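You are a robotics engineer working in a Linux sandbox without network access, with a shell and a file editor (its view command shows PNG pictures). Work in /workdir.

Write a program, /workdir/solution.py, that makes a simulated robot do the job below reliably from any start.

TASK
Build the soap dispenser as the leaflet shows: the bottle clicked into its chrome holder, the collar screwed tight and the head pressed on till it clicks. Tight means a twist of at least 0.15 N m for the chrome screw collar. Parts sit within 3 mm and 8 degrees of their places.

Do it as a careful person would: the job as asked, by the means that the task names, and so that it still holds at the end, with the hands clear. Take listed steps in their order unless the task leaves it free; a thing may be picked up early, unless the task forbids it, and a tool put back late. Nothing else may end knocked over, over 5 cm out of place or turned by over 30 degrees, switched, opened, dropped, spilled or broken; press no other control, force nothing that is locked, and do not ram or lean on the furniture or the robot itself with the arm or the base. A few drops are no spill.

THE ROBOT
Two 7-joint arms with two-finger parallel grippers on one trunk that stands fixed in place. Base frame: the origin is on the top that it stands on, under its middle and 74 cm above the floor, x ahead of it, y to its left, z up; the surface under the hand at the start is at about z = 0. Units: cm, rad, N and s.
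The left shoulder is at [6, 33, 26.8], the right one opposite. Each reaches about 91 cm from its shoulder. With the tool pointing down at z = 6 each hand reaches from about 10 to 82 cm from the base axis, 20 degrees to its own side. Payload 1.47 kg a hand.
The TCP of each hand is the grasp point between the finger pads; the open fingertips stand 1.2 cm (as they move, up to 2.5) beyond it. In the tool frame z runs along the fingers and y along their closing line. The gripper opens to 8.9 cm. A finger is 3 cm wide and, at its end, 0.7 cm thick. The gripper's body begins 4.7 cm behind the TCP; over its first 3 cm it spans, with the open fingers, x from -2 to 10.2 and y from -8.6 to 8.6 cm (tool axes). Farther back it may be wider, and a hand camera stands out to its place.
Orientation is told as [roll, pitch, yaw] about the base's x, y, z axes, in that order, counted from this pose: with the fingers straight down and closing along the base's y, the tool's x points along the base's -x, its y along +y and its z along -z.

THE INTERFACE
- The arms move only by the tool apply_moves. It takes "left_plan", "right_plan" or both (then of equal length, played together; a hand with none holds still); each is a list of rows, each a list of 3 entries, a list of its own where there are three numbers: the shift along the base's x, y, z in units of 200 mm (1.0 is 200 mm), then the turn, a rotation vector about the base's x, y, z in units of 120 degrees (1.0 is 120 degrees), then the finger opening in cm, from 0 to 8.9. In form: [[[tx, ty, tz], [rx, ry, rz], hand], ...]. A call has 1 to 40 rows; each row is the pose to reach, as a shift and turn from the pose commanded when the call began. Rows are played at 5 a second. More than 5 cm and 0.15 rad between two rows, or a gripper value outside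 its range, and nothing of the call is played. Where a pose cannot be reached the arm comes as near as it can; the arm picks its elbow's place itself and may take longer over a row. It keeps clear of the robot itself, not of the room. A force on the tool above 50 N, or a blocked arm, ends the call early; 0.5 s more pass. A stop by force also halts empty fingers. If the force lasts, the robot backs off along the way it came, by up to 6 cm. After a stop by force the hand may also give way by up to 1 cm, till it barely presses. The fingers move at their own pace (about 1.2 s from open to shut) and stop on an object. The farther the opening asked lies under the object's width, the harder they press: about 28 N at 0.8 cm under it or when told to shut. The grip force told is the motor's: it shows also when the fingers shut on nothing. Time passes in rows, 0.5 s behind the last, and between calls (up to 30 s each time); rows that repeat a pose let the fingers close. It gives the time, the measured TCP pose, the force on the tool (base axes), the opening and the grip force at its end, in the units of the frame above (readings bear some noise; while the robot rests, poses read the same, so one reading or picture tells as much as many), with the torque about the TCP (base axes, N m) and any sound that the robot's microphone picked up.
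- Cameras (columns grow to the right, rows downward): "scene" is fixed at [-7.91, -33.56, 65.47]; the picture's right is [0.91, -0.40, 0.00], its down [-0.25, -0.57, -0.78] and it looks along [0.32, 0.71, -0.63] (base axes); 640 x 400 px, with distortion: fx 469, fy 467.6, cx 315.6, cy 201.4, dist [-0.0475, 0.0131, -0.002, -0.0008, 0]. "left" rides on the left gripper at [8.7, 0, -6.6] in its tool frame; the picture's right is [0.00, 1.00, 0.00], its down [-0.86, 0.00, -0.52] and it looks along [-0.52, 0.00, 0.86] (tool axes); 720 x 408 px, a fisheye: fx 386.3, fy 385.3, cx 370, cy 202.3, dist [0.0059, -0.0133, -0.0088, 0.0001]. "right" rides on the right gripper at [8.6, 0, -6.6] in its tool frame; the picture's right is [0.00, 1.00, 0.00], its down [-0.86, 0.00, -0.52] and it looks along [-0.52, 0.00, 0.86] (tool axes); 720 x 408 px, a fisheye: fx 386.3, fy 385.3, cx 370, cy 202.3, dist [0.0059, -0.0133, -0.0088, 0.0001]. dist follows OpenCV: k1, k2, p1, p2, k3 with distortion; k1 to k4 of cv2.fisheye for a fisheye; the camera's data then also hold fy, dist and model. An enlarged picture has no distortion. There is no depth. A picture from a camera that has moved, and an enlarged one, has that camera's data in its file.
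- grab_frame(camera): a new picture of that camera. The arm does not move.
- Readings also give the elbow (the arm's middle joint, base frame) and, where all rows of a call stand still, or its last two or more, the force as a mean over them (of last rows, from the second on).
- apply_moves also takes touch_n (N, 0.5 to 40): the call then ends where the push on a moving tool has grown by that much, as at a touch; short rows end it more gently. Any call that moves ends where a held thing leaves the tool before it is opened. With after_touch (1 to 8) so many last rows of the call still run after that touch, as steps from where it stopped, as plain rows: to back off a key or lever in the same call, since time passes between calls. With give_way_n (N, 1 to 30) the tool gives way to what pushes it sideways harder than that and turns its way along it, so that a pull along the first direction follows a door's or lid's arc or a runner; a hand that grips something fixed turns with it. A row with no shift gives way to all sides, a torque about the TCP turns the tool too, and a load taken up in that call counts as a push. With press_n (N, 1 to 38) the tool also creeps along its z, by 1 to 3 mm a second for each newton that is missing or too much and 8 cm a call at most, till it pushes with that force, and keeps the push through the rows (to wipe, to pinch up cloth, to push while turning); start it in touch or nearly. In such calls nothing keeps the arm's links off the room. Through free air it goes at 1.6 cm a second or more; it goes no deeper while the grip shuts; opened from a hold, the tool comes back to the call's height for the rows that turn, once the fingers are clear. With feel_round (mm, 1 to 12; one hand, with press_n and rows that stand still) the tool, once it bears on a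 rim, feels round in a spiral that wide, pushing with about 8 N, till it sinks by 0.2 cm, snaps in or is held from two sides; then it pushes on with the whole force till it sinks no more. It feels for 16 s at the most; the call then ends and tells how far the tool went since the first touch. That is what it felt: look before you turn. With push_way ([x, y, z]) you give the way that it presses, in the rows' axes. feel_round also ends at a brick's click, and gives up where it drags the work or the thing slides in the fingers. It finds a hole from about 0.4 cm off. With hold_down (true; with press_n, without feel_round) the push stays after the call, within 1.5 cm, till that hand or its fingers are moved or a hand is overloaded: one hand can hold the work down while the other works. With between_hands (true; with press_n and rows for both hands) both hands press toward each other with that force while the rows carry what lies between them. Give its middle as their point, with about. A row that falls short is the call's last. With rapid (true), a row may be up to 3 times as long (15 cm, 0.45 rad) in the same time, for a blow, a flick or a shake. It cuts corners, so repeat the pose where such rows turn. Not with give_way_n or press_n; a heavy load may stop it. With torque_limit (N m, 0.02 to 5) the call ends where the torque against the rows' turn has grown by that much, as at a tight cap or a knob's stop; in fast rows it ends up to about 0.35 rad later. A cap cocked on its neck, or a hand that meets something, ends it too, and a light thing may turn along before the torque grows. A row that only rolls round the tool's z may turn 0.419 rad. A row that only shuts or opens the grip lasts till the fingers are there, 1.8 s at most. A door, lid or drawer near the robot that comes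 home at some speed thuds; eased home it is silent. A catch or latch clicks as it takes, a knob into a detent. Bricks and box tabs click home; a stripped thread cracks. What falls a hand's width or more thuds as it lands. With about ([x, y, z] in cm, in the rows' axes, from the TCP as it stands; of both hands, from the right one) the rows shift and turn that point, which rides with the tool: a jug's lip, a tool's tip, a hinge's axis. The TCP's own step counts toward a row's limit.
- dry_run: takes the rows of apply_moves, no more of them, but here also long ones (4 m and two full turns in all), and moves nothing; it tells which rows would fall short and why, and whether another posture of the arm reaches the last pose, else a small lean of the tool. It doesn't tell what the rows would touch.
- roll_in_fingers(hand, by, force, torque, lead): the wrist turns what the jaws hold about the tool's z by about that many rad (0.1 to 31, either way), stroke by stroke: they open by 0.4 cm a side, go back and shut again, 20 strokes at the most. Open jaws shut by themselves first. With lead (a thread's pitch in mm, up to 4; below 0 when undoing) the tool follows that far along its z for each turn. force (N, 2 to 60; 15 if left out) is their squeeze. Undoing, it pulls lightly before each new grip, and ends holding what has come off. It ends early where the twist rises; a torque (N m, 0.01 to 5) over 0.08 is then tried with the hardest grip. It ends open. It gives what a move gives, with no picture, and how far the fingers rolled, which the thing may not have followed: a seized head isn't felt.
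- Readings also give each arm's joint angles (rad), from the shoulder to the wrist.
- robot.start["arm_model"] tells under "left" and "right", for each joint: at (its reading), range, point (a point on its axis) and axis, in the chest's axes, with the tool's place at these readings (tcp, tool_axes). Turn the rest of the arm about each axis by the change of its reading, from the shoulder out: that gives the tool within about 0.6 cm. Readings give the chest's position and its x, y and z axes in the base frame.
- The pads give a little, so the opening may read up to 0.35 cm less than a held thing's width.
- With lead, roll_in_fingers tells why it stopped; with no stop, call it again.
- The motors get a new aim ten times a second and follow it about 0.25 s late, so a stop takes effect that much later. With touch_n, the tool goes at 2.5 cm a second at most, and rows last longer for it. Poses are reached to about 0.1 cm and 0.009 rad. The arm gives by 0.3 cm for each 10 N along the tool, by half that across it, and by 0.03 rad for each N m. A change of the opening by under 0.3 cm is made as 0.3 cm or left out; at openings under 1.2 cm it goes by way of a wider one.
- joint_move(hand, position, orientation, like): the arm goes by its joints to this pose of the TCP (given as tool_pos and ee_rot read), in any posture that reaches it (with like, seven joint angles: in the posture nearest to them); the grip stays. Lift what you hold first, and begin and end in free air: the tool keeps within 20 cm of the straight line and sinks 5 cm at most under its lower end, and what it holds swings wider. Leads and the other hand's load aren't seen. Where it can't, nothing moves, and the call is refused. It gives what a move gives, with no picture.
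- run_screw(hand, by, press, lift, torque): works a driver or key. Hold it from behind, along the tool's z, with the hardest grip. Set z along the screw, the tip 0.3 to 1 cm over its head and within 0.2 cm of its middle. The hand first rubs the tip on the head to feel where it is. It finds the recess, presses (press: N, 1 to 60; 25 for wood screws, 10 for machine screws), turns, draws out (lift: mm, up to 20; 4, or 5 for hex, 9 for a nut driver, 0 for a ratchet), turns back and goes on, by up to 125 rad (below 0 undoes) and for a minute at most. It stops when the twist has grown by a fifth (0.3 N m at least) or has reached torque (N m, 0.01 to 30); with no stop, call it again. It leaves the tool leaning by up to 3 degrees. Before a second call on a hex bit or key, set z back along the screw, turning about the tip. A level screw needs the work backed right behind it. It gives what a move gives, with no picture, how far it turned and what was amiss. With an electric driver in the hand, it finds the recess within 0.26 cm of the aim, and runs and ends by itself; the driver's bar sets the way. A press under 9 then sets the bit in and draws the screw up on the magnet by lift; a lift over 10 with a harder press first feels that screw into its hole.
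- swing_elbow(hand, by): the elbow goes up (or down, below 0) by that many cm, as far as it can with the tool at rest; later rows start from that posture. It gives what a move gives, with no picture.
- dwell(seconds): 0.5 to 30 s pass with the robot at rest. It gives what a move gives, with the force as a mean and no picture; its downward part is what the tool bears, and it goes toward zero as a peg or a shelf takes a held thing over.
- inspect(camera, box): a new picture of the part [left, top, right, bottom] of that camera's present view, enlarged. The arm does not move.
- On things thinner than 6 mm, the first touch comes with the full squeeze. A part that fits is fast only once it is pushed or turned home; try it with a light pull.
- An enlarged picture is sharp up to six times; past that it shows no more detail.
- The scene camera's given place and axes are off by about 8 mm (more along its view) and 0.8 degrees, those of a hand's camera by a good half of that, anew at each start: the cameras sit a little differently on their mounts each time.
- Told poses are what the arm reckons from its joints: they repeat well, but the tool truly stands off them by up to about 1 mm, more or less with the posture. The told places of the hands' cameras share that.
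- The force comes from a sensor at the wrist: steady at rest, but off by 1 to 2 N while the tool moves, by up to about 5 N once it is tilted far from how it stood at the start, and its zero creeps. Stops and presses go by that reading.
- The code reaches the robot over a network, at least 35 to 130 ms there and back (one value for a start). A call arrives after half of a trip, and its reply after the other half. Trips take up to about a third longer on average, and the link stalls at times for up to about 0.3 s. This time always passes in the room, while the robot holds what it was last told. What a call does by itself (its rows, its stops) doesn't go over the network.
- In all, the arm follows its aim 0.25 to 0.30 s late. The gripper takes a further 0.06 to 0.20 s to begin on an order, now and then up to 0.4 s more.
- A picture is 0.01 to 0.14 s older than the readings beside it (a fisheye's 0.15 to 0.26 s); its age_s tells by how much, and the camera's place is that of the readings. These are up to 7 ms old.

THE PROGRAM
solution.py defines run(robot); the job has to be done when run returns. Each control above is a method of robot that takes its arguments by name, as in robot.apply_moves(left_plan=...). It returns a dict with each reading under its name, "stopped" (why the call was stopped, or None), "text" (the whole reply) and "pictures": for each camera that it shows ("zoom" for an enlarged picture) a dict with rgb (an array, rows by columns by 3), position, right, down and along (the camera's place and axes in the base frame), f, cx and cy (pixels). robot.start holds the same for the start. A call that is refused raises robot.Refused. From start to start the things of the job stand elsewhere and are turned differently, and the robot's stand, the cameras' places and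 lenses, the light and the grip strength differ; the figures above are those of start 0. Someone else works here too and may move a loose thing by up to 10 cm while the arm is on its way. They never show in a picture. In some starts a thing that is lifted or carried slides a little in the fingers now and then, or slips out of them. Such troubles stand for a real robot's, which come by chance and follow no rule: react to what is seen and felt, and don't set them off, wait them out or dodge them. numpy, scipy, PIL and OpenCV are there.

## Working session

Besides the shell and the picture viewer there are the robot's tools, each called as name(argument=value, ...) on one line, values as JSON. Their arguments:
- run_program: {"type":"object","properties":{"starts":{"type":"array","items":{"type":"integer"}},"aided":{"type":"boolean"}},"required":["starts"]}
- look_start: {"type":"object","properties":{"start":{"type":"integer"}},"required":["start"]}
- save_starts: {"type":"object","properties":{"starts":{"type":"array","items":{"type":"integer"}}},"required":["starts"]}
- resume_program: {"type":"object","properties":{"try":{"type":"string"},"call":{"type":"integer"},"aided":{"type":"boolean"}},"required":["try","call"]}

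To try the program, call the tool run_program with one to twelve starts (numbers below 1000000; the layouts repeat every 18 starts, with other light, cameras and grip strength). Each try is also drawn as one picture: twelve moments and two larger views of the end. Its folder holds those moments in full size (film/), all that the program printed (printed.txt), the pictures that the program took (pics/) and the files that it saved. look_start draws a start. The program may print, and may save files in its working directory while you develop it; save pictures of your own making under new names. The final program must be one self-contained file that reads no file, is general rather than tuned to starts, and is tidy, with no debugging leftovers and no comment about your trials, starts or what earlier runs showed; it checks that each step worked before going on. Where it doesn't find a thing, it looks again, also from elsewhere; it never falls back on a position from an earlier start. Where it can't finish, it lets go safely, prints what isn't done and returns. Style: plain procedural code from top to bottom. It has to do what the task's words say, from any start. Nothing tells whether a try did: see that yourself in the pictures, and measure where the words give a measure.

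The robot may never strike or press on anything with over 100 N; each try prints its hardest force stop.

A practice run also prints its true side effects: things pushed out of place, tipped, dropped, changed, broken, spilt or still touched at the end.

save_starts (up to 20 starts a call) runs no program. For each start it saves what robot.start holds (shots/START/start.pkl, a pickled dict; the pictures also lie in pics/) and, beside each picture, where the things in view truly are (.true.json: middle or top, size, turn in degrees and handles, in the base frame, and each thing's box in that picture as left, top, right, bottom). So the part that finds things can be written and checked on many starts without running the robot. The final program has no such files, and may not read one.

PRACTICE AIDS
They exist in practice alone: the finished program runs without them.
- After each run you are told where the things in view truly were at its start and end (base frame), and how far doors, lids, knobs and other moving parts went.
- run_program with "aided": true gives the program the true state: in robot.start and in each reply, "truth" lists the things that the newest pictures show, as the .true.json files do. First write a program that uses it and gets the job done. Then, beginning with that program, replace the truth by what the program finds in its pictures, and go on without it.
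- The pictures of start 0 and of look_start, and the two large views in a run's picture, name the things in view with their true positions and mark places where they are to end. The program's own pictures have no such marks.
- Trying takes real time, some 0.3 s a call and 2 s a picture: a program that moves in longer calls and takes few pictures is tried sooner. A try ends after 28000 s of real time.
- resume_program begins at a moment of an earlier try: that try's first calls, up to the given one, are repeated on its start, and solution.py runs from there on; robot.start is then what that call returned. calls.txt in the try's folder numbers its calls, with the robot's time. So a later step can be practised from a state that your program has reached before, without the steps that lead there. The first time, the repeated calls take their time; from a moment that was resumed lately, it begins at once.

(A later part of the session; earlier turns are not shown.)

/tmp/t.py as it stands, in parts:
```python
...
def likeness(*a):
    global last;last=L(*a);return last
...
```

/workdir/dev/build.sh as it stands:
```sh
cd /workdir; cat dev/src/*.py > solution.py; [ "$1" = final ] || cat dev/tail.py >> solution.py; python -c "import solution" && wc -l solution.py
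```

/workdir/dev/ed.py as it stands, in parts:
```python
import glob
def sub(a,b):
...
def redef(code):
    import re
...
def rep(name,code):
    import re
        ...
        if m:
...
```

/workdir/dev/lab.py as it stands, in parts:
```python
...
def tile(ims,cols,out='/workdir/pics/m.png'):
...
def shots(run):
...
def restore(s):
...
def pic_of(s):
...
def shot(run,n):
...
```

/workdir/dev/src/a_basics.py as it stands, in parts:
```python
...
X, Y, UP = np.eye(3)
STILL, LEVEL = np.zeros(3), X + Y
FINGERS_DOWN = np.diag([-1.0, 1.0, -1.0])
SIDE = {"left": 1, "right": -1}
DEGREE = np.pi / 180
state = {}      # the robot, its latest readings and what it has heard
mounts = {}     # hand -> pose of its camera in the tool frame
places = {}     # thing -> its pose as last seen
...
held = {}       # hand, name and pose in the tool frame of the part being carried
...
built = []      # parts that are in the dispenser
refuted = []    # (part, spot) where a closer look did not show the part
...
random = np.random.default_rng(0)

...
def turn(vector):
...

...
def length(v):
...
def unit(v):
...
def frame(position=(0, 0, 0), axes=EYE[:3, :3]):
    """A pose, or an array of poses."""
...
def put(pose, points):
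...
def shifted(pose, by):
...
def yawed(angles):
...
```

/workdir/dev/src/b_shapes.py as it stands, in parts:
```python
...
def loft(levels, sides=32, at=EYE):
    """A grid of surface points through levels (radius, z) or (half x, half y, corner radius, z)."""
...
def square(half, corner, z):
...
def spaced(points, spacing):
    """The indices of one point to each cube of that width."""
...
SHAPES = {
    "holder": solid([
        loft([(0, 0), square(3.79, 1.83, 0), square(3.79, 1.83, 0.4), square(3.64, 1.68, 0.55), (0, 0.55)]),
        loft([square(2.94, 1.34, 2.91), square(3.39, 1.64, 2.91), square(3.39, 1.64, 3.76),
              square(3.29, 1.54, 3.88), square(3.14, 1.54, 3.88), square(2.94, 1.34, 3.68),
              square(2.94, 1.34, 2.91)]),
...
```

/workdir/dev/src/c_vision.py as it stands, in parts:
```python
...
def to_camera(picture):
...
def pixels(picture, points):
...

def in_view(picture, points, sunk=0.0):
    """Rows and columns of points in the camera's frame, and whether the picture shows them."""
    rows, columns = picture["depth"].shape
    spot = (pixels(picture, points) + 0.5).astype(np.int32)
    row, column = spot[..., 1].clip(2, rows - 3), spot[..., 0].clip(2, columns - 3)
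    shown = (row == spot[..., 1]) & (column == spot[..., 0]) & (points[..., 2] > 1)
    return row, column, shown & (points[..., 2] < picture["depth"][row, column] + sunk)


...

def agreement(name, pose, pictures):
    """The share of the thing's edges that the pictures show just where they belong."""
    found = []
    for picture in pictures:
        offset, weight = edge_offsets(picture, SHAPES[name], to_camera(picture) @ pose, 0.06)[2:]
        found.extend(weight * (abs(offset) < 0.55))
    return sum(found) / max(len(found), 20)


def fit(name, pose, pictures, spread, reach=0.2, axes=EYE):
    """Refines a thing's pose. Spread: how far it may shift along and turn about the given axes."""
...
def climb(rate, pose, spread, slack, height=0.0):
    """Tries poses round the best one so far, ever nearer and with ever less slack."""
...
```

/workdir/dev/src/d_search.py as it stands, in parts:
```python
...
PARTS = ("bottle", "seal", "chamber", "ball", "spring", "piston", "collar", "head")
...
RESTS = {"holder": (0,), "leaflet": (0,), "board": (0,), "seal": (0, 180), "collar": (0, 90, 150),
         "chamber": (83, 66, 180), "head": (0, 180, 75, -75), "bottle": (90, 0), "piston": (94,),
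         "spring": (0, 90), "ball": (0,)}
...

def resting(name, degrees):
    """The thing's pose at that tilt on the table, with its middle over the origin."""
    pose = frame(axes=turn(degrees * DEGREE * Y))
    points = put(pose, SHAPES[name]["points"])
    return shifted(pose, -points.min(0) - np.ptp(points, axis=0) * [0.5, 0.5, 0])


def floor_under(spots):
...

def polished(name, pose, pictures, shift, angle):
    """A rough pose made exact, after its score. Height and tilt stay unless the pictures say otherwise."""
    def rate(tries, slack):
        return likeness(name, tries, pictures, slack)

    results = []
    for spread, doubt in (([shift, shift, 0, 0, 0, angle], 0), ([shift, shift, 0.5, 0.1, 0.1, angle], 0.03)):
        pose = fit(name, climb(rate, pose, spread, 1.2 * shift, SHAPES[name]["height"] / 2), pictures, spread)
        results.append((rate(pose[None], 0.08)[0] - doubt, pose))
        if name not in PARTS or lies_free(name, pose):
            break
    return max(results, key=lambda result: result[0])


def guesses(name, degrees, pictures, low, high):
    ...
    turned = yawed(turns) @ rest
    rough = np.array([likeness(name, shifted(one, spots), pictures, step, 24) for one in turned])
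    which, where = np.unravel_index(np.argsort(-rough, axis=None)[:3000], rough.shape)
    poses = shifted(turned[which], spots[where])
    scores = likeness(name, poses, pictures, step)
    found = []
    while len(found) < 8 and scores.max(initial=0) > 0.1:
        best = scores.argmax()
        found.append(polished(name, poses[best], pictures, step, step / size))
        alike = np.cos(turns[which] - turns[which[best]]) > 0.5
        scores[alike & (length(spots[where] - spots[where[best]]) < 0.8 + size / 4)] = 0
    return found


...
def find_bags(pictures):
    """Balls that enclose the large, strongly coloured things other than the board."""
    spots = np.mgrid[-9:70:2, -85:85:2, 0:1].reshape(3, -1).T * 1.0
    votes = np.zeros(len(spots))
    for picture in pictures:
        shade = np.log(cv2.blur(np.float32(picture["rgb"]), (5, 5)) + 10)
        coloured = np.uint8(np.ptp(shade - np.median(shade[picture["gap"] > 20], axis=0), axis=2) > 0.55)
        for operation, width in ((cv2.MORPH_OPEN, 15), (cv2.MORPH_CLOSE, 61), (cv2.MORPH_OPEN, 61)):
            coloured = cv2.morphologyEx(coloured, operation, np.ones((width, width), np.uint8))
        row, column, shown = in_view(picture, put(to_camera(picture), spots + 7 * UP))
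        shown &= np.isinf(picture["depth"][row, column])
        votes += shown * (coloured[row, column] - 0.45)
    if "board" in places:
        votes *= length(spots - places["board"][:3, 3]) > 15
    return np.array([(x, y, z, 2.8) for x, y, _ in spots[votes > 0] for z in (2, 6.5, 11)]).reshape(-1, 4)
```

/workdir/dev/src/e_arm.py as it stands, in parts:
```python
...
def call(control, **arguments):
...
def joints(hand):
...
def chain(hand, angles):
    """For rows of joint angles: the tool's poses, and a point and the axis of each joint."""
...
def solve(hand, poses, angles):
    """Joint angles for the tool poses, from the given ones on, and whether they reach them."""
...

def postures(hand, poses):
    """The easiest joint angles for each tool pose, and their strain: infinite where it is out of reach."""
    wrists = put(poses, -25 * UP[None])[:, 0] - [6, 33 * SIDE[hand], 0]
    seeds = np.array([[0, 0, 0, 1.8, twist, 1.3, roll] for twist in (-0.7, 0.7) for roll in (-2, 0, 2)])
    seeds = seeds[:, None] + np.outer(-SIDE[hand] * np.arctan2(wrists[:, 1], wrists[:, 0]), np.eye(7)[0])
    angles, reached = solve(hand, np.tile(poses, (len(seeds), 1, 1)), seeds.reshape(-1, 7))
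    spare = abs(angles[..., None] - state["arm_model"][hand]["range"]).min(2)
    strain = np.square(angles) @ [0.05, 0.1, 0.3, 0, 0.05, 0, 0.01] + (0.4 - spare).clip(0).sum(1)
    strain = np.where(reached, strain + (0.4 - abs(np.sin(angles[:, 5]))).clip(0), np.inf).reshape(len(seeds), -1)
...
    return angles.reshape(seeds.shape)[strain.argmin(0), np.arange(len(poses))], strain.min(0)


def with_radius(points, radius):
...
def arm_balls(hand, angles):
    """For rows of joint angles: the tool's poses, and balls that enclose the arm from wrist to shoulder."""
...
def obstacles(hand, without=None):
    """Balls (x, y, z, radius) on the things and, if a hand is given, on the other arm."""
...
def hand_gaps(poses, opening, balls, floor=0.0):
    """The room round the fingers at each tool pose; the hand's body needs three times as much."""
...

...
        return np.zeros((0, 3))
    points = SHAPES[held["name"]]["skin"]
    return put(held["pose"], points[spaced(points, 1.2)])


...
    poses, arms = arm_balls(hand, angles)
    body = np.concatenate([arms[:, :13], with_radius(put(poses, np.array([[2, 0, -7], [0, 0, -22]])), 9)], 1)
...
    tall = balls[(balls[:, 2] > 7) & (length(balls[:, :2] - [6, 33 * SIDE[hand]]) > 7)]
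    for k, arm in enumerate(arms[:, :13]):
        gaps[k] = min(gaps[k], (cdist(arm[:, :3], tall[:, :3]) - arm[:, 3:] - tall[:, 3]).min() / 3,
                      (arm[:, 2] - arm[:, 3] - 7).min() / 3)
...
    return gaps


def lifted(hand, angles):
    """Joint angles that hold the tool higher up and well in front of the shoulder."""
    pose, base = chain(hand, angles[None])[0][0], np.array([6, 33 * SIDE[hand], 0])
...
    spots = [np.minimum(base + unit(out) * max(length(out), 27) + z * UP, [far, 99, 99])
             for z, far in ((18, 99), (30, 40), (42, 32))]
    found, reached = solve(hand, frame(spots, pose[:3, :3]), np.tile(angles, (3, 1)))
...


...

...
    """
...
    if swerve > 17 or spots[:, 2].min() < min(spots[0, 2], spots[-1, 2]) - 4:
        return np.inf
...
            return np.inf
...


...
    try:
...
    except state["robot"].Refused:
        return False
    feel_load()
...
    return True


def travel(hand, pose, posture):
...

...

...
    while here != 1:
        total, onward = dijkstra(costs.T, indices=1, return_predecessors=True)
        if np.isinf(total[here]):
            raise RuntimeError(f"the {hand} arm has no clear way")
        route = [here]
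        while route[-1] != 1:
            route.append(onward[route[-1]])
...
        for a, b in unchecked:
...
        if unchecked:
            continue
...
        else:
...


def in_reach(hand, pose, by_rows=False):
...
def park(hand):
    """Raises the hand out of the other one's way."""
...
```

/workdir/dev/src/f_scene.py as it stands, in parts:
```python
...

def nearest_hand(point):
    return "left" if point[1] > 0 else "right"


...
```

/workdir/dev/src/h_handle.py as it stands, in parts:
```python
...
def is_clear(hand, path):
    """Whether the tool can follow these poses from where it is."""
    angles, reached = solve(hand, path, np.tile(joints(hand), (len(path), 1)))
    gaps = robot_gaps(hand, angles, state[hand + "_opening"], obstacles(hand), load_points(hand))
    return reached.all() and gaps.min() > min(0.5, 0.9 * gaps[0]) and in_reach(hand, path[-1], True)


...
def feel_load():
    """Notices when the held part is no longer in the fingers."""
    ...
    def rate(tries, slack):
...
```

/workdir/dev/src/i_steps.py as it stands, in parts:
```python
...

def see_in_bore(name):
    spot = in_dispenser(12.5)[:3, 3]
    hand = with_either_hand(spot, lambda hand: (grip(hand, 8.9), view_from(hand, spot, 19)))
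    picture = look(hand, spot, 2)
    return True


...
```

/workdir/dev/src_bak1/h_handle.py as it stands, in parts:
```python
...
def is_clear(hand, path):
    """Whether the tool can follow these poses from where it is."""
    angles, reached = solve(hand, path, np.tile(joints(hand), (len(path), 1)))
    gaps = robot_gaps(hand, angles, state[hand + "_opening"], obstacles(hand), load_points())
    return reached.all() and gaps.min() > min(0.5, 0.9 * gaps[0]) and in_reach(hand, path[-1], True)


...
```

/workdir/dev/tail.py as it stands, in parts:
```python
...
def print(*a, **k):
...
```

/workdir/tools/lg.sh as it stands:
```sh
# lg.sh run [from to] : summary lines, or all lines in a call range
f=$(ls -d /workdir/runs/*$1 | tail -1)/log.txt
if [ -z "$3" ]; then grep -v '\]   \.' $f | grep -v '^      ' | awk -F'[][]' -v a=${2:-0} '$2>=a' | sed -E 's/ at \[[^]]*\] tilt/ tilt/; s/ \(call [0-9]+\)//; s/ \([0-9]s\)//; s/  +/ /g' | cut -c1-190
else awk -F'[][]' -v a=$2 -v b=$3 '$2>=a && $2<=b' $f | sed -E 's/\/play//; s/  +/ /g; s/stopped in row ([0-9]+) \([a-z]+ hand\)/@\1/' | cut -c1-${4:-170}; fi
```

```bash
cd /workdir; cp -r dev/src dev/src_bak1; cat > /tmp/e1.py <<'EOF'
exec(open('/workdir/dev/ed.py').read())
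sub('''refuted = []    # (part, spot) where a closer look did not show the part
''','''refuted = []    # (part, spot) where a closer look did not show the part
trail = []      # (hand, joint angles) from which the arms have set out, or which they were sent to
shunned = []    # (hand, joint angles) that an arm was last sent to before a mishap
''')
redef('''
def postures(hand, poses):
    """The easiest joint angles for each tool pose, and their strain: infinite where it is out of reach."""
    wrists = put(poses, -25 * UP[None])[:, 0] - [6, 33 * SIDE[hand], 0]
    seeds = np.array([[0, 0, 0, 1.8, twist, 1.3, roll] for twist in (-0.7, 0.7) for roll in (-2, 0, 2)])
    seeds = seeds[:, None] + np.outer(-SIDE[hand] * np.arctan2(wrists[:, 1], wrists[:, 0]), np.eye(7)[0])
    angles, reached = solve(hand, np.tile(poses, (len(seeds), 1, 1)), seeds.reshape(-1, 7))
    spare = abs(angles[..., None] - state["arm_model"][hand]["range"]).min(2)
    strain = np.square(angles) @ [0.05, 0.1, 0.3, 0, 0.05, 0, 0.01] + (0.4 - spare).clip(0).sum(1)
    strain = np.where(reached, strain + (0.4 - abs(np.sin(angles[:, 5]))).clip(0), np.inf).reshape(len(seeds), -1)
    for posture in (posture for side, posture in shunned if side == hand):
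        apart = (poses - chain(hand, posture[None])[0]) / [0.7, 0.7, 0.7, 14]
        strain += 3 * np.exp(-np.square(apart).sum((1, 2)))
    return angles.reshape(seeds.shape)[strain.argmin(0), np.arange(len(poses))], strain.min(0)
''')
redef('''
def load_points(hand):
    """Some points of what the hand holds, in the tool frame."""
    if held.get("hand") != hand:
        return np.zeros((0, 3))
    points = SHAPES[held["name"]]["skin"]
    return put(held["pose"], points[spaced(points, 1.2)])
''')
redef('''
def robot_gaps(hand, angles, opening, balls, load=()):
    """The room round the fingers, for rows of joint angles. The arm and the points of a load need more."""
    poses, arms = arm_balls(hand, angles)
    body = np.concatenate([arms[:, :13], with_radius(put(poses, np.array([[2, 0, -7], [0, 0, -22]])), 9)], 1)
    walls = np.minimum(body[..., :2] - state["room"][0], state["room"][1] - body[..., :2]).min(2) - body[..., 3]
    gaps = np.minimum(hand_gaps(poses, opening, np.vstack([balls, [6, 33 * SIDE[hand], 27, 8.5]])), walls.min(1) / 3)
    tall = balls[(balls[:, 2] > 7) & (length(balls[:, :2] - [6, 33 * SIDE[hand]]) > 7)]
    for k, arm in enumerate(arms[:, :13]):
        gaps[k] = min(gaps[k], (cdist(arm[:, :3], tall[:, :3]) - arm[:, 3:] - tall[:, 3]).min() / 3,
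                      (arm[:, 2] - arm[:, 3] - 7).min() / 3)
        if len(load):
            points, near = put(poses[k], load), balls[length(balls[:, :3] - poses[k, :3, 3]) - balls[:, 3] < 18]
            gaps[k] = min(gaps[k], (cdist(points, near[:, :3]) - near[:, 3]).min(initial=points[:, 2].min()) / 4)
    return gaps
''')
redef('''
def leg_cost(hand, start, end, ends, room):
    """The cost of a move by the joints: long and narrow ways cost more, blocked ones infinitely.

    Ends: the tool's place and its room at both ends of the journey. Only near these may a way be narrower.
    """
    spots = chain(hand, np.linspace(start, end, 15))[0][:, :3, 3]
    swerve, way = length(spots - np.linspace(spots[0], spots[-1], 15)).max(), length(np.diff(spots, axis=0)).sum()
    if swerve > 17 or spots[:, 2].min() < min(spots[0, 2], spots[-1, 2]) - 4:
        return np.inf
    for count in (6, 6 + int(way / 2 + 4 * abs(end - start).max())):
        path = np.linspace(start, end, count)[1:]
        gaps, away = room(path), cdist(chain(hand, path)[0][:, :3, 3], ends[:, :3])
        if (gaps < (ends[:, 3] - 0.2 * abs(ends[:, 3]) - 0.05 + 0.015 * away).min(1, initial=0.6)).any():
            return np.inf
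    return 1 + length(end - start) + 0.5 * way * (2 - gaps).clip(0).mean()
''')
redef('''
def travel(hand, pose, posture):
    """Takes the tool to a pose in free air, by the cheapest clear way over some other postures."""
    balls, start, opening = obstacles(hand), joints(hand), state[hand + "_opening"]
    load = np.vstack([load_points(hand), [0, opening / 2, 2], [0, -opening / 2, 2]])

    def room(path):
        return robot_gaps(hand, path, opening, balls, load)

    stops = np.array([start, posture, *lifted(hand, start), *lifted(hand, posture),
                      *lifted(hand, (start + posture) / 2)[1:], [0, -0.3, 0, 1.9, 0, 1.5, 0],
                      *[angles for side, angles in trail if side == hand][-4:]])
    ends = np.c_[chain(hand, stops[:2])[0][:, :3, 3], room(stops[:2])]
    costs = np.where(cdist(stops, stops) > 0.02, 1 + cdist(stops, stops), np.inf)
    costs[0, 1] = 1
    known, refusals, here = np.isinf(costs), [], 0
    trail.extend([(hand, start), (hand, posture)])
    while here != 1:
        total, onward = dijkstra(costs.T, indices=1, return_predecessors=True)
        if np.isinf(total[here]):
            raise RuntimeError(f"the {hand} arm has no clear way")
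        route = [here]
        while route[-1] != 1:
            route.append(onward[route[-1]])
        unchecked, there = [leg for leg in zip(route, route[1:]) if not known[leg]], route[1]
        for a, b in unchecked:
            known[a, b], costs[a, b] = True, leg_cost(hand, stops[a], stops[b], ends, room)
        if unchecked:
            continue
        if swing(hand, pose if there == 1 else chain(hand, stops[there][None])[0][0], stops[there]):
            trail.insert(-1, (hand, stops[there]))
            here = there
        else:
            costs[slice(None) if there in refusals else here, there] = np.inf
            refusals.append(there)
''')
sub('''def travel(hand, pose, posture):''','''def swing(hand, pose, posture):
    """A move by the joints; tells whether the robot took it on."""
    orientation = Rotation.from_matrix(pose[:3, :3] @ FINGERS_DOWN).as_euler("xyz")
    try:
        call("joint_move", hand=hand, position=pose[:3, 3].tolist(), orientation=orientation.tolist(),
             like=posture.tolist())
    except state["robot"].Refused:
        return False
    feel_load()
    if state["stopped"]:
        raise RuntimeError(state["stopped"])
    return True


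def travel(hand, pose, posture):''')
redef('''
def lifted(hand, angles):
    """Joint angles that hold the tool higher up and well in front of the shoulder."""
    pose, base = chain(hand, angles[None])[0][0], np.array([6, 33 * SIDE[hand], 0])
    out = (pose[:3, 3] - base) * LEVEL
    spots = [np.minimum(base + unit(out) * max(length(out), 27) + z * UP, [far, 99, 99])
             for z, far in ((18, 99), (30, 40), (42, 32))]
    found, reached = solve(hand, frame(spots, pose[:3, :3]), np.tile(angles, (3, 1)))
    return [angles - [0, 0.15, 0, 0.25, 0, 0, 0], *found[reached]]
''')
sub("obstacles(hand), load_points())","obstacles(hand), load_points(hand))")
EOF
python /tmp/e1.py; bash dev/build.sh; bash tools/lg.sh 034_start5 | tail -22; python - <<'EOF'
import pickle,glob
st=pickle.load(open(glob.glob('/workdir/runs/02[89]_start0')[0]+'/start.pkl','rb'))
print(st['arm_model']['left']['range'],st['arm_model']['right']['range'])
EOF
```

```text
1792 solution.py
[16] fit_mount left 0.50
[29] fit_mount right 0.50
[29] survey 
[45] plan_grasp bottle goalz 0.6 right pitch -50 width 5.8 merit 1.46 at [33. 20.89 3.9 ] way [0. 0. 8.]
[53] find_near score 0.35 bottle tilt 90.0 | TRUE [29.2, 21.5, 2.9] tilt 90 yaw 145.0 err [ 0.18 -0.06 -0.01]
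[53] close_in bottle False last score [0.35]
[53] PRINT Trying again: the right arm has no clear way
[53] PRINT Trying again: the right arm has no clear way
[53] PRINT Trying again: the right arm has no clear way
[53] PRINT Trying again: the right arm has no clear way
[53] PRINT Trying again: the right arm has no clear way
[53] PRINT Trying again: the right arm has no clear way
[53] PRINT Not done: bottle, seal, chamber, ball, spring, piston, collar, head
[53] END cpu 42 real 206
[[-3.05433, 3.05433], [-2.02458, 2.05949], [-3.05433, 3.05433], [-0.05236, 3.15905], [-3.05433, 3.05433], [-1.65806, 3.10669], [-3.05433, 3.05433]] [[-3.05433, 3.05433], [-2.02458, 2.05949], [-3.05433, 3.05433], [-0.05236, 3.15905], [-3.05433, 3.05433], [-1.65806, 3.10669], [-3.05433, 3.05433]]
```

```bash
cd /workdir; grep -n "def swing\|def travel\|^trail\|^shunned" dev/src/*.py; bash tools/lg.sh 034_start5 44 53; cat > /tmp/t5.py <<'EOF'
exec(open('/workdir/dev/lab.py').read())
s,p=shot('034_start5',53)
h='right'
print(joints(h),state['parked'][h])
for a in lifted(h,joints(h)): print(a,chain(h,a[None])[0][0][:3,3])
print(chain(h,joints(h)[None])[0][0][:3,3])
def swing(hand,pose,posture):
    print('go',pose[:3,3],posture);return True
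_l=leg_cost
def leg_cost(*a):
    t=time.time();r=_l(*a);print('leg',chain(h,np.array(a[1:3]))[0][:,:3,3].ravel().round(),r,round(time.time()-t,2));return r
t=time.time()
park(h);print(time.time()-t)
EOF
python /tmp/t5.py 2>&1 | tail -50
```

```text
dev/src/a_basics.py:32:trail = []      # (hand, joint angles) from which the arms have set out, or which they were sent to
dev/src/a_basics.py:33:shunned = []    # (hand, joint angles) that an arm was last sent to before a mishap
dev/src/e_arm.py:194:def swing(hand, pose, posture):
dev/src/e_arm.py:208:def travel(hand, pose, posture):
[45] plan_grasp bottle goalz 0.6 right pitch -50 width 5.8 merit 1.46 at [33. 20.89 3.9 ] way [0. 0. 8.] (3s)
[46] . close_in/grip r [26.0, -45.01, 45.01] F [-0.4, 0.1, 0.0] Mz 0.0 o 6.76 0.0 
[47] . pick_up/close_in/travel r [32.0, -16.68, 41.97] F [-0.6, -0.1, 0.0] Mz -0.04 o 6.76 0.0 
[48] . pick_up/close_in/travel r [32.97, 20.94, 30.0] F [-0.3, -0.1, -0.1] Mz -0.04 o 6.76 0.1 
[49] . pick_up/close_in/travel r [33.03, 20.85, 11.89] F [-0.1, 0.3, -0.1] Mz 0.01 o 6.76 0.2 
[52] . glide/move r [37.0, 20.84, 11.93] F [-0.5, -0.1, 0.0] Mz -0.05 o 6.76 0.0 
[53] find_near score 0.35 bottle at [29.38 21.44 2.89] tilt 90.0 | TRUE [29.2, 21.5, 2.9] tilt 90 yaw 145.0 (call 53) err [ 0.18 -0.06 -0.01] (1s)
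[53] close_in bottle False last score [0.35] (2s)
[53] PRINT Trying again: the right arm has no clear way
[53] PRINT Trying again: the right arm has no clear way
[53] PRINT Trying again: the right arm has no clear way
[53] PRINT Trying again: the right arm has no clear way
[53] PRINT Trying again: the right arm has no clear way
[53] PRINT Trying again: the right arm has no clear way
[53] PRINT Not done: bottle, seal, chamber, ball, spring, piston, collar, head
[53] END cpu 42 real 206
[ 0.768  0.864  0.129  0.654  0.471  1.63  -2.203] [41.657 24.529 30.761]
[ 0.767  0.987  0.132  0.786  0.48   1.757 -2.133] [36.975 20.832 18.   ]
[36.975 20.832 11.924]
leg [ 37.  21.  12.  26. -45.  45.] inf 0.0
leg [ 37.  21.  12.  29. -47.  42.] inf 0.0
leg [ 29. -47.  42.  26. -45.  45.] 1.155624210596728 0.01
leg [37. 21. 12. 37. 21. 18.] 5.302527926969567 0.01
leg [ 37.  21.  18.  26. -45.  45.] inf 0.0
leg [ 37.  21.  12.  32. -17.  42.] inf 0.0
leg [ 32. -17.  42.  26. -45.  45.] 2.299467656842066 0.02
leg [ 37.  21.  12.  45. -33.  39.] inf 0.01
leg [ 45. -33.  39.  26. -45.  45.] 1.6674527612665744 0.02
leg [ 37.  21.  12.  40. -17.  30.] inf 0.01
leg [ 40. -17.  30.  26. -45.  45.] 2.47397369556362 0.02
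leg [ 37.  21.  12.  50. -17.  18.] inf 0.01
leg [ 50. -17.  18.  26. -45.  45.] inf 0.0
leg [ 37.  21.  12.  22. -44.  58.] inf 0.0
leg [ 22. -44.  58.  26. -45.  45.] 1.291547594742265 0.01
leg [37. 21. 12. 42. 25. 31.] inf 0.0
leg [ 42.  25.  31.  26. -45.  45.] inf 0.0
leg [ 37.  21.  12.  29. -47.  30.] inf 0.0
leg [ 29. -47.  30.  26. -45.  45.] 1.639753485338158 0.01
leg [ 37.  21.  12.  29. -47.  18.] inf 0.0
leg [ 29. -47.  18.  26. -45.  45.] 3.8374817556715977 0.02
leg [ 37.  21.  18.  29. -47.  42.] inf 0.0
leg [ 37.  21.  18.  32. -17.  42.] inf 0.0
leg [ 37.  21.  18.  45. -33.  39.] inf 0.0
leg [ 37.  21.  18.  22. -44.  58.] inf 0.0
leg [ 37.  21.  18.  40. -17.  30.] inf 0.0
leg [ 37.  21.  18.  29. -47.  30.] inf 0.0
leg [37. 21. 18. 42. 25. 31.] 10.752980961738938 0.01
leg [ 42.  25.  31.  29. -47.  42.] inf 0.0
leg [ 37.  21.  18.  50. -17.  18.] inf 0.01
leg [ 50. -17.  18.  29. -47.  42.] inf 0.0
leg [ 37.  21.  18.  29. -47.  18.] inf 0.0
leg [ 29. -47.  18.  29. -47.  30.] 3.2562401164617114 0.01
leg [ 42.  25.  31.  32. -17.  42.] 17.324302834128865 0.03
leg [ 42.  25.  31.  45. -33.  39.] inf 0.0
leg [ 42.  25.  31.  22. -44.  58.] inf 0.0
leg [ 42.  25.  31.  40. -17.  30.] inf 0.0
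leg [ 42.  25.  31.  29. -47.  30.] inf 0.0
leg [ 42.  25.  31.  50. -17.  18.] inf 0.01
leg [ 50. -17.  18.  45. -33.  39.] inf 0.0
leg [ 42.  25.  31.  29. -47.  18.] inf 0.0
leg [ 29. -47.  18.  29. -47.  42.] 3.7019501801963024 0.02
go [36.975 20.832 18.   ] [ 0.767  0.987  0.132  0.786  0.48   1.757 -2.133]
go [41.657 24.529 30.761] [ 0.768  0.864  0.129  0.654  0.471  1.63  -2.203]
go [ 32.    -17.382  42.   ] [ 0.307 -0.404  0.028  1.874  0.239  1.849 -0.911]
go [ 26. -45.  45.] [-0.332 -0.709 -0.102  1.985 -0.069  1.862  0.119]
0.3341543674468994
```

```bash
cd /workdir; cat > /tmp/e2.py <<'EOF'
exec(open('/workdir/dev/ed.py').read())
sub('''    spots = [np.minimum(base + unit(out) * max(length(out), 27) + z * UP, [far, 99, 99])
             for z, far in ((18, 99), (30, 40), (42, 32))]''','''    spots = [np.minimum(base + unit(out) * np.clip(length(out), 27, 84 - z) + z * UP, [far, 99, 99])
             for z, far in ((18, 99), (30, 40), (42, 32))]''')
rep('agreement','')
rep('nearest_hand','')
sub("def in_view(picture, points, sunk=0.0):","def in_view(picture, points):")
sub('picture["depth"][row, column] + sunk)','picture["depth"][row, column])')
redef('''
def resting(name, degrees):
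    """The thing's pose at that tilt on the table, with its middle over the origin. The head rolls onto its nozzle."""
    pose = frame(axes=turn(degrees * DEGREE * Y)) @ yawed((name == "head") * 0.2 * np.sin(degrees * DEGREE))
    points = put(pose, SHAPES[name]["points"])
    return shifted(pose, -points.min(0) - np.ptp(points, axis=0) * [0.5, 0.5, 0])
''')
sub('"head": (0, 180, 75, -75)','"head": (0, 180, 74, -74)')
sub('''def polished(name''','''def neck_shown(pose, pictures):
    """The share of the bottle's neck that is thick with edges: its thread tells it from the bottom."""
    neck, busy, seen = SHAPES["bottle"]["skin"], 0.0, 0.1
    neck = put(pose, neck[neck[:, 2] > 9.2] * [0.7, 0.7, 1])
    for picture in pictures:
        points = put(to_camera(picture), neck)
        row, column, shown = in_view(picture, points)
        near = picture["gap"][row, column] * points[:, 2] < 0.3 * picture["f"]
        busy, seen = busy + np.mean(shown * near * picture["weight"][row, column]), seen + shown.mean()
    return busy / seen


def polished(name''')
sub('''        results.append((rate(pose[None], 0.08)[0] - doubt, pose))
''','''        if name == "bottle":
            doubt += 0.3 * (0.6 - neck_shown(pose, pictures))
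        results.append((rate(pose[None], 0.08)[0] - doubt, pose))
''')
sub('''        found.append(polished(name, poses[best], pictures, step, step / size))
''','''        found.append(polished(name, poses[best], pictures, step, step / size))
        if name == "bottle" and degrees:
            found.append(polished(name, found[-1][1] @ frame(8.6 * UP, FINGERS_DOWN), pictures, step, step / size))
''')
EOF
python /tmp/e2.py; bash dev/build.sh; cat /tmp/s3.py; cat /tmp/both.sh; python - <<'EOF'
exec(open('/workdir/dev/lab.py').read())
for d in (74,-74):
    P=SHAPES['head']['points'];z=put(resting('head',d),P)[:,2]
    print(z[P[:,1]<-4].min(),z[P[:,2]<.1].min(),z[(P[:,2]>2.5)].min())
EOF
```

```text
1795 solution.py
exec(open('/workdir/dev/lab.py').read())
MT=pickle.load(open('/workdir/dev/mounts.pkl','rb'))
for n in map(int,sys.argv[1:]):
    S,T,st=layout(n);t=time.time()
    for x in st['truth']:
        if 'leaflet' in x['name']: T['leaflet']=x
    P=[topic(s) for s in S if s['tag']=='survey'];F=[]
    for h in SIDE:
        Q=[s for s in S if s['hand']==h and s['tag']!='wide'];f=[topic(s) for s in Q[-3:]];fit_mount(h,f);F+=f
    d=lambda:[(turn_vector(mounts[h][:3,:3]@MT[n][h][:3,:3].T)[:2]*1000).round().astype(int).tolist() for h in SIDE]
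    d0=d()
    for p in P: cover_hand(p)
    places.clear();places['stand']=EYE
    read_survey(P,F)
    print(n,d0,d(),' '.join(f'{k[:2]} {err(k,places[k],T) if k in places else None}' for k in RESTS if k!='holder'),round(time.time()-t),flush=True)
    pickle.dump((dict(places),state['bags'],state['room']),open(f'/workdir/dev/pl/{n}.pkl','wb'))
export OMP_NUM_THREADS=1 OPENBLAS_NUM_THREADS=1
python $1 0 1 2 3 4 5 6 7 8 > /tmp/o1 2>&1 & python $1 9 10 11 12 13 14 15 16 17 > /tmp/o2 2>&1; wait; tail -qn ${2:-12} /tmp/o1 /tmp/o2
0.008390836519199363 0.0 0.007510287518682324
0.008390836519199474 0.0 0.007510287518682435
```

```bash
cd /workdir; sed -i "s/,round(time.time()-t),flush=True)/,round(time.time()-t),'bottle heading',round(np.degrees(np.arctan2(*places['bottle'][1::-1,2]))-T['bottle']['yaw'])%360,T['bottle']['tilt'],flush=True)/" /tmp/s3.py; time bash /tmp/both.sh /tmp/s3.py
```

```text
0 [[1, -4], [0, -1]] [[0, -1], [3, 1]] le 0.21 bo 0.18 se 0.16 co 0.11 ch 0.14 he 0.18 bo 0.31 pi 0.2 sp 0.18 ba 0.18 27 bottle heading 25 90
1 [[0, 4], [-1, -2]] [[0, 0], [1, 1]] le 0.2 bo 0.1 se 0.08 co 0.06 ch 0.14 he 0.09 bo 0.07 pi 0.15 sp 0.26 ba 0.12 35 bottle heading 26 90
2 [[-2, 3], [-6, 0]] [[0, -1], [-5, 1]] le 0.05 bo 0.06 se 0.12 co 0.05 ch 0.11 he 0.09 bo 0.14 pi 0.1 sp 0.18 ba 0.1 40 bottle heading 25 90
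3 [[-1, 0], [-4, -10]] [[0, 6], [-3, -6]] le 0.42 bo 0.25 se 0.36 co 0.23 ch 0.3 he 0.27 bo 0.56 pi 0.3 sp 0.24 ba 0.24 28 bottle heading 26 90
4 [[0, -3], [1, 5]] [[0, 0], [2, 1]] le 0.19 bo 0.12 se 0.08 co 0.06 ch 0.11 he 0.03 bo 0.03 pi 0.16 sp 0.12 ba 0.1 29 bottle heading 27 90
5 [[0, 9], [-3, 2]] [[2, 1], [-1, -1]] le 0.32 bo 0.2 se 0.08 co 0.1 ch 0.32 he 0.17 bo 0.13 pi 0.22 sp 0.18 ba 0.24 41 bottle heading 27 90
6 [[-2, -1], [1, 10]] [[0, 0], [0, -2]] le 0.16 bo 0.04 se 0.06 co 0.04 ch 0.15 he 0.1 bo 0.02 pi 0.02 sp 0.08 ba 0.07 40 bottle heading 26 90
7 [[0, 2], [1, -4]] [[2, -2], [2, 0]] le 0.4 bo 0.19 se 0.16 co 0.15 ch 0.06 he 0.12 bo 0.76 pi 0.09 sp 0.06 ba 0.11 29 bottle heading 334 90
8 [[0, -5], [0, 1]] [[-1, -1], [0, 3]] le 0.28 bo 0.09 se 0.18 co 0.14 ch 0.07 he 0.12 bo 0.23 pi 0.06 sp 0.09 ba 0.13 27 bottle heading 26 90
9 [[-1, -2], [0, -4]] [[0, -3], [1, -5]] le 0.38 bo 0.06 se 0.18 co 0.21 ch 0.14 he 0.05 bo 0.15 pi 0.11 sp 0.37 ba 0.06 27 bottle heading 27 90
10 [[0, 5], [-2, 3]] [[0, 2], [0, -1]] le 0.32 bo 0.1 se 0.07 co 0.06 ch 0.11 he 0.09 bo 0.18 pi 0.08 sp 0.14 ba 0.07 36 bottle heading 27 90
11 [[0, 7], [-1, 4]] [[1, 0], [-1, 2]] le 0.38 bo 0.14 se 0.11 co 0.06 ch 0.24 he 0.17 bo 0.16 pi 0.13 sp 0.09 ba 0.11 38 bottle heading 26 90
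12 [[-1, 3], [0, 2]] [[1, -1], [0, 1]] le 0.18 bo 0.13 se 0.06 co 0.1 ch 0.06 he 0.05 bo 0.07 pi 0.13 sp 0.22 ba 0.11 29 bottle heading 27 90
13 [[-2, 1], [1, -5]] [[-1, 2], [0, -2]] le 0.3 bo 0.09 se 0.12 co 0.11 ch 0.18 he 0.02 bo 0.34 pi 0.1 sp 0.08 ba 0.07 27 bottle heading 30 90
14 [[0, -2], [-1, 7]] [[0, 0], [0, 1]] le 0.26 bo 0.12 se 0.07 co 0.08 ch 0.09 he 0.03 bo 0.41 pi 0.16 sp 0.12 ba 0.12 30 bottle heading 26 90
15 [[2, 7], [2, 9]] [[4, 8], [1, 7]] le 0.62 bo 0.26 se 0.32 co 0.45 ch 0.36 he 0.4 bo 0.56 pi 0.27 sp 0.14 ba 0.29 43 bottle heading 28 90
16 [[-2, 4], [1, 5]] [[1, -1], [0, -2]] le 0.31 bo 0.13 se 0.07 co 0.04 ch 0.06 he 0.01 bo 0.04 pi 0.19 sp 0.08 ba 0.15 39 bottle heading 271 90
17 [[-1, 8], [-2, 1]] [[5, 0], [-1, 2]] le 0.3 bo 0.17 se 0.16 co 0.04 ch 0.19 he 0.12 bo 0.22 pi 0.15 sp 0.27 ba 0.17 39 bottle heading 27 90
real	5m8.957s
user	9m59.786s
sys	0m1.215s
```

```bash
cd /workdir; cat > /tmp/b1.py <<'EOF'
exec(open('/workdir/dev/lab.py').read())
ims=[]
for run in ['034_start3','034_start7','034_start9','034_start10','034_start12','034_start17','031_start13']:
    for s in shots(run):
        if 'see_in_bore' in s['who']:
            restore(s);P=[pic_of(s)];nm=PARTS[len(built)]
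            def seek(name,pose,spread):
                pose=climb(lambda a,b:likeness(name,a,P,b),pose,spread,.15,SHAPES[name]['height']/2)
                pose=fit(name,pose,P,spread,.08);return pose,likeness(name,pose[None],P,.05)[0]
            c,sc=seek('chamber',places['chamber'],[.15,.15,0,0,0,0])
            b,sb=seek('ball',shifted(c,(8.15-1.53)*UP),[.05,.05,.1,0,0,0])
            p,sp=seek('spring',shifted(c,(8.5-1.53)*UP),[.05,.05,.1,0,0,0])
            print(run,nm,'chamber %.2f ball %.2f spring %.2f'%(sc,sb,sp),(b-c)[:2,3],(p-c)[:2,3],(P[0]['tool']@mounts[s['hand']]-c)[:3,3])
            q=pixels(P[0],put(to_camera(P[0])@c,11*UP[None]))[0];k=1.0*P[0]['f']/19*1.3
            im=cv2.resize(cv2.getRectSubPix(P[0]['rgb'][:,:,::-1].copy(),(int(2*k),int(2*k)),tuple(q.tolist())),(240,240));cv2.putText(im,run[9:]+nm,(3,15),0,.5,(0,0,255));ims.append(im)
tile(ims,5)
EOF
python /tmp/b1.py
```

```text
034_start3 ball chamber 0.14 ball 0.10 spring 0.15 [-0.146  0.012] [ 0.086 -0.128] [-0.264 -0.217 30.044]
034_start3 spring chamber 0.17 ball 0.27 spring 0.14 [-0.238  0.057] [-0.161 -0.076] [-0.206 -0.245 30.096]
034_start7 ball chamber 0.63 ball 0.69 spring 0.48 [0.013 0.01 ] [0.016 0.01 ] [ 0.003 -0.004 30.165]
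034_start7 spring chamber 0.62 ball 0.57 spring 0.52 [0.012 0.012] [0.128 0.067] [ 0.014  0.015 30.131]
034_start9 ball chamber 0.62 ball 0.69 spring 0.46 [0.012 0.005] [-0.008  0.002] [-0.227 -0.021 29.932]
034_start9 spring chamber 0.58 ball 0.63 spring 0.49 [ 0.016 -0.   ] [ 0.075 -0.043] [-0.174 -0.021 30.02 ]
034_start10 ball chamber 0.62 ball 0.69 spring 0.49 [0.014 0.001] [0.027 0.002] [ 0.065  0.011 29.871]
034_start10 spring chamber 0.57 ball 0.66 spring 0.57 [0.011 0.012] [-0.029  0.022] [ 0.121 -0.046 29.888]
034_start12 ball chamber 0.55 ball 0.68 spring 0.43 [-0.006 -0.039] [ 0.008 -0.051] [ 0.09  -0.112 29.946]
034_start12 spring chamber 0.58 ball 0.59 spring 0.55 [ 0.006 -0.031] [ 0.054 -0.06 ] [ 0.073 -0.149 29.91 ]
034_start17 ball chamber 0.59 ball 0.70 spring 0.49 [ 0.    -0.006] [0.007 0.004] [ 0.064  0.125 29.995]
034_start17 spring chamber 0.63 ball 0.63 spring 0.55 [-0.002 -0.005] [-0.008 -0.   ] [ 0.106  0.066 29.93 ]
031_start13 ball chamber 0.60 ball 0.69 spring 0.49 [-0.005  0.002] [-0.008 -0.008] [-0.06  -0.108 29.899]
031_start13 spring chamber 0.54 ball 0.25 spring 0.33 [-0.024 -0.003] [-0.031  0.085] [-0.076 -0.076 29.881]
```

View /workdir/pics/m.png

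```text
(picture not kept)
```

```bash
cd /workdir; cat > /tmp/b2.py <<'EOF'
exec(open('/workdir/dev/lab.py').read())
def coil_shown(picture):
    rings = loft([(radius, 9.5) for radius in np.arange(0.46, 0.95, 0.02)], 48, to_camera(picture) @ places["chamber"])
    shade = np.log(cv2.remap(picture["rgb"], np.float32(pixels(picture, rings)), None, cv2.INTER_LINEAR).mean(2) + 30)
    return np.percentile((shade[4:-4] - np.maximum(shade[:-8], shade[8:])).max(0), [50,70,85])
for run in ['034_start7','034_start9','034_start10','034_start12','034_start17','031_start13']:
    for s in shots(run):
        if 'see_in_bore' in s['who']:
            restore(s);P=[pic_of(s)];nm=PARTS[len(built)]
            def seek(name,pose,spread):
                pose=climb(lambda a,b:likeness(name,a,P,b),pose,spread,.15,SHAPES[name]['height']/2)
                pose=fit(name,pose,P,spread,.08);return pose,likeness(name,pose[None],P,.05)[0]
            places['chamber'],sc=seek('chamber',places['chamber'],[.15,.15,0,0,0,0])
            print(run,nm,coil_shown(P[0]))
EOF
python /tmp/b2.py; bash tools/lg.sh 034_start9 | tail -50; grep -h HEARD runs/034_start*/log.txt | grep pop | cut -c1-60,120-220
```

```text
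034_start7 ball [0.016 0.026 0.041]
034_start7 spring [0.697 0.874 0.943]
034_start9 ball [0.027 0.044 0.061]
034_start9 spring [0.58  0.817 0.866]
034_start10 ball [0.016 0.028 0.039]
034_start10 spring [0.633 0.764 0.909]
034_start12 ball [0.031 0.044 0.075]
034_start12 spring [0.701 0.805 0.96 ]
034_start17 ball [0.005 0.021 0.028]
034_start17 spring [0.662 0.749 0.793]
031_start13 ball [0.042 0.053 0.079]
031_start13 spring [0.299 0.379 0.447]
[480] build_in ===== collar DONE t=606.1 real=917 sounds ['snap', 'pop', 'snap', 'pop', 'snap', 'pop', 'snap', 'pop', 'snap']
[548] plan_grasp head goalz 16.7 right pitch -30 width 3.12 merit 1.73 at [11.78 21.12 3.8 ] way [0. 0. 8.] (21s)
[551] REFUSED joint_move it found no way there; nothing moved
[552] REFUSED joint_move it found no way there; nothing moved
[554] REFUSED joint_move it found no way there; nothing moved
[555] REFUSED joint_move it found no way there; nothing moved
[557] REFUSED joint_move it found no way there; nothing moved
[558] REFUSED joint_move it found no way there; nothing moved
[559] REFUSED joint_move it found no way there; nothing moved
[561] REFUSED joint_move it found no way there; nothing moved
[563] REFUSED joint_move it found no way there; nothing moved
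[565] REFUSED joint_move it found no way there; nothing moved
[565] PRINT Trying again: the right arm has no clear way
[633] plan_grasp head goalz 16.7 right pitch -30 width 3.12 merit 1.73 at [11.78 21.12 3.8 ] way [0. 0. 8.] (20s)
[635] REFUSED joint_move it found no way there; nothing moved
[636] REFUSED joint_move it found no way there; nothing moved
[638] REFUSED joint_move it found no way there; nothing moved
[639] REFUSED joint_move it found no way there; nothing moved
[641] REFUSED joint_move it found no way there; nothing moved
[642] REFUSED joint_move it found no way there; nothing moved
[643] REFUSED joint_move it found no way there; nothing moved
[645] REFUSED joint_move it found no way there; nothing moved
[647] REFUSED joint_move it found no way there; nothing moved
[649] REFUSED joint_move it found no way there; nothing moved
[649] PRINT Trying again: the right arm has no clear way
[717] plan_grasp head goalz 16.7 right pitch -30 width 3.12 merit 1.73 at [11.78 21.12 3.8 ] way [0. 0. 8.] (21s)
[719] REFUSED joint_move it found no way there; nothing moved
[720] REFUSED joint_move it found no way there; nothing moved
[722] REFUSED joint_move it found no way there; nothing moved
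[723] REFUSED joint_move it found no way there; nothing moved
[725] REFUSED joint_move it found no way there; nothing moved
[726] REFUSED joint_move it found no way there; nothing moved
[727] REFUSED joint_move it found no way there; nothing moved
[729] REFUSED joint_move it found no way there; nothing moved
[731] REFUSED joint_move it found no way there; nothing moved
[733] REFUSED joint_move it found no way there; nothing moved
[733] PRINT Trying again: the right arm has no clear way
[805] plan_grasp head goalz 16.7 left pitch 30 width 3.12 merit 1.62 at [11.78 21.12 3.8 ] way [0. 0. 8.] (21s)
[812] find_near score 0.49 head tilt 0.0 | TRUE [12.4, 20.2, 1.4] tilt 0 yaw 45.0 err [ 0. -0.01 -0. ]
[817] close_in head True last score [0.48]
[819] note_load in tool [-0.57 -0. 2.47] head tilt 0.0 | TRUE [12.4, 20.3, 1.4] tilt 0 yaw 45.0 err [-0.04 -0.02 -0. ]
[822] measure_load scores [0.53 0.54] in tool [-0.57 -0. 2.47] head tilt 0.0 | TRUE [12.4, 20.2, 9.4] tilt 0 yaw 45.0 err [-0.05 0.04 0.01]
[829] aim score [0.16] spot [24.89 26.02 0. ] piston tilt 0.4 | TRUE [25.0, 26.0, 14.2] tilt 0 yaw -97.0 err [-0.1 0. -0.3]
[831] measure_load scores [0.53 0.54] in tool [-0.57 -0. 2.47] head tilt 0.1 | TRUE [23.3, 26.1, 22.6] tilt 0 yaw -90.0 err [ 0.06 -0.02 0.07]
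[841] lower head True bottom [24.92 25.97 17.37]
[850] see_on_dispenser score [0.45] head tilt 2.3 | TRUE [23.3, 26.0, 18.8] tilt 0 yaw -90.0 err [-0.19 -0.08 -0.01]
[867] press_on top 19.12 sounds ['snap', 'pop', 'snap', 'pop', 'snap', 'pop', 'snap', 'pop', 'snap', 'snap']
[867] build_in ===== head DONE t=853.7 real=1312 sounds ['snap', 'pop', 'snap', 'pop', 'snap', 'pop', 'snap', 'pop', 'snap', 'snap'] (26s)
[868] PRINT The dispenser is built.
[868] END cpu 178 real 1314
[486]   . screw_collar/grip/play r [30.07, -19.09, 13.71] F 
[567]   . screw_collar/grip/play l [19.94, -8.94, 13.71] F [
[450]   . screw_collar/grip/play l [29.96, 11.01, 13.71] F [
[200]   . put_in/carry/travel r [25.54, -16.22, 17.02] F [-0 held thing left the tool; the commanded pose is n HEARD pop, thud
[452]   . put_in/carry/travel r [19.91, 10.97, 24.33] F [0.0
[405]   . lower/press/play l [24.65, 26.01, 14.11] F [1.1, -
[433]   . screw_collar/grip/play l [24.78, 26.08, 13.72] F [
[438]   . screw_collar/grip/play l [24.87, 26.08, 13.75] F [
[443]   . screw_collar/grip/play l [24.9, 26.08, 13.77] F [2
```

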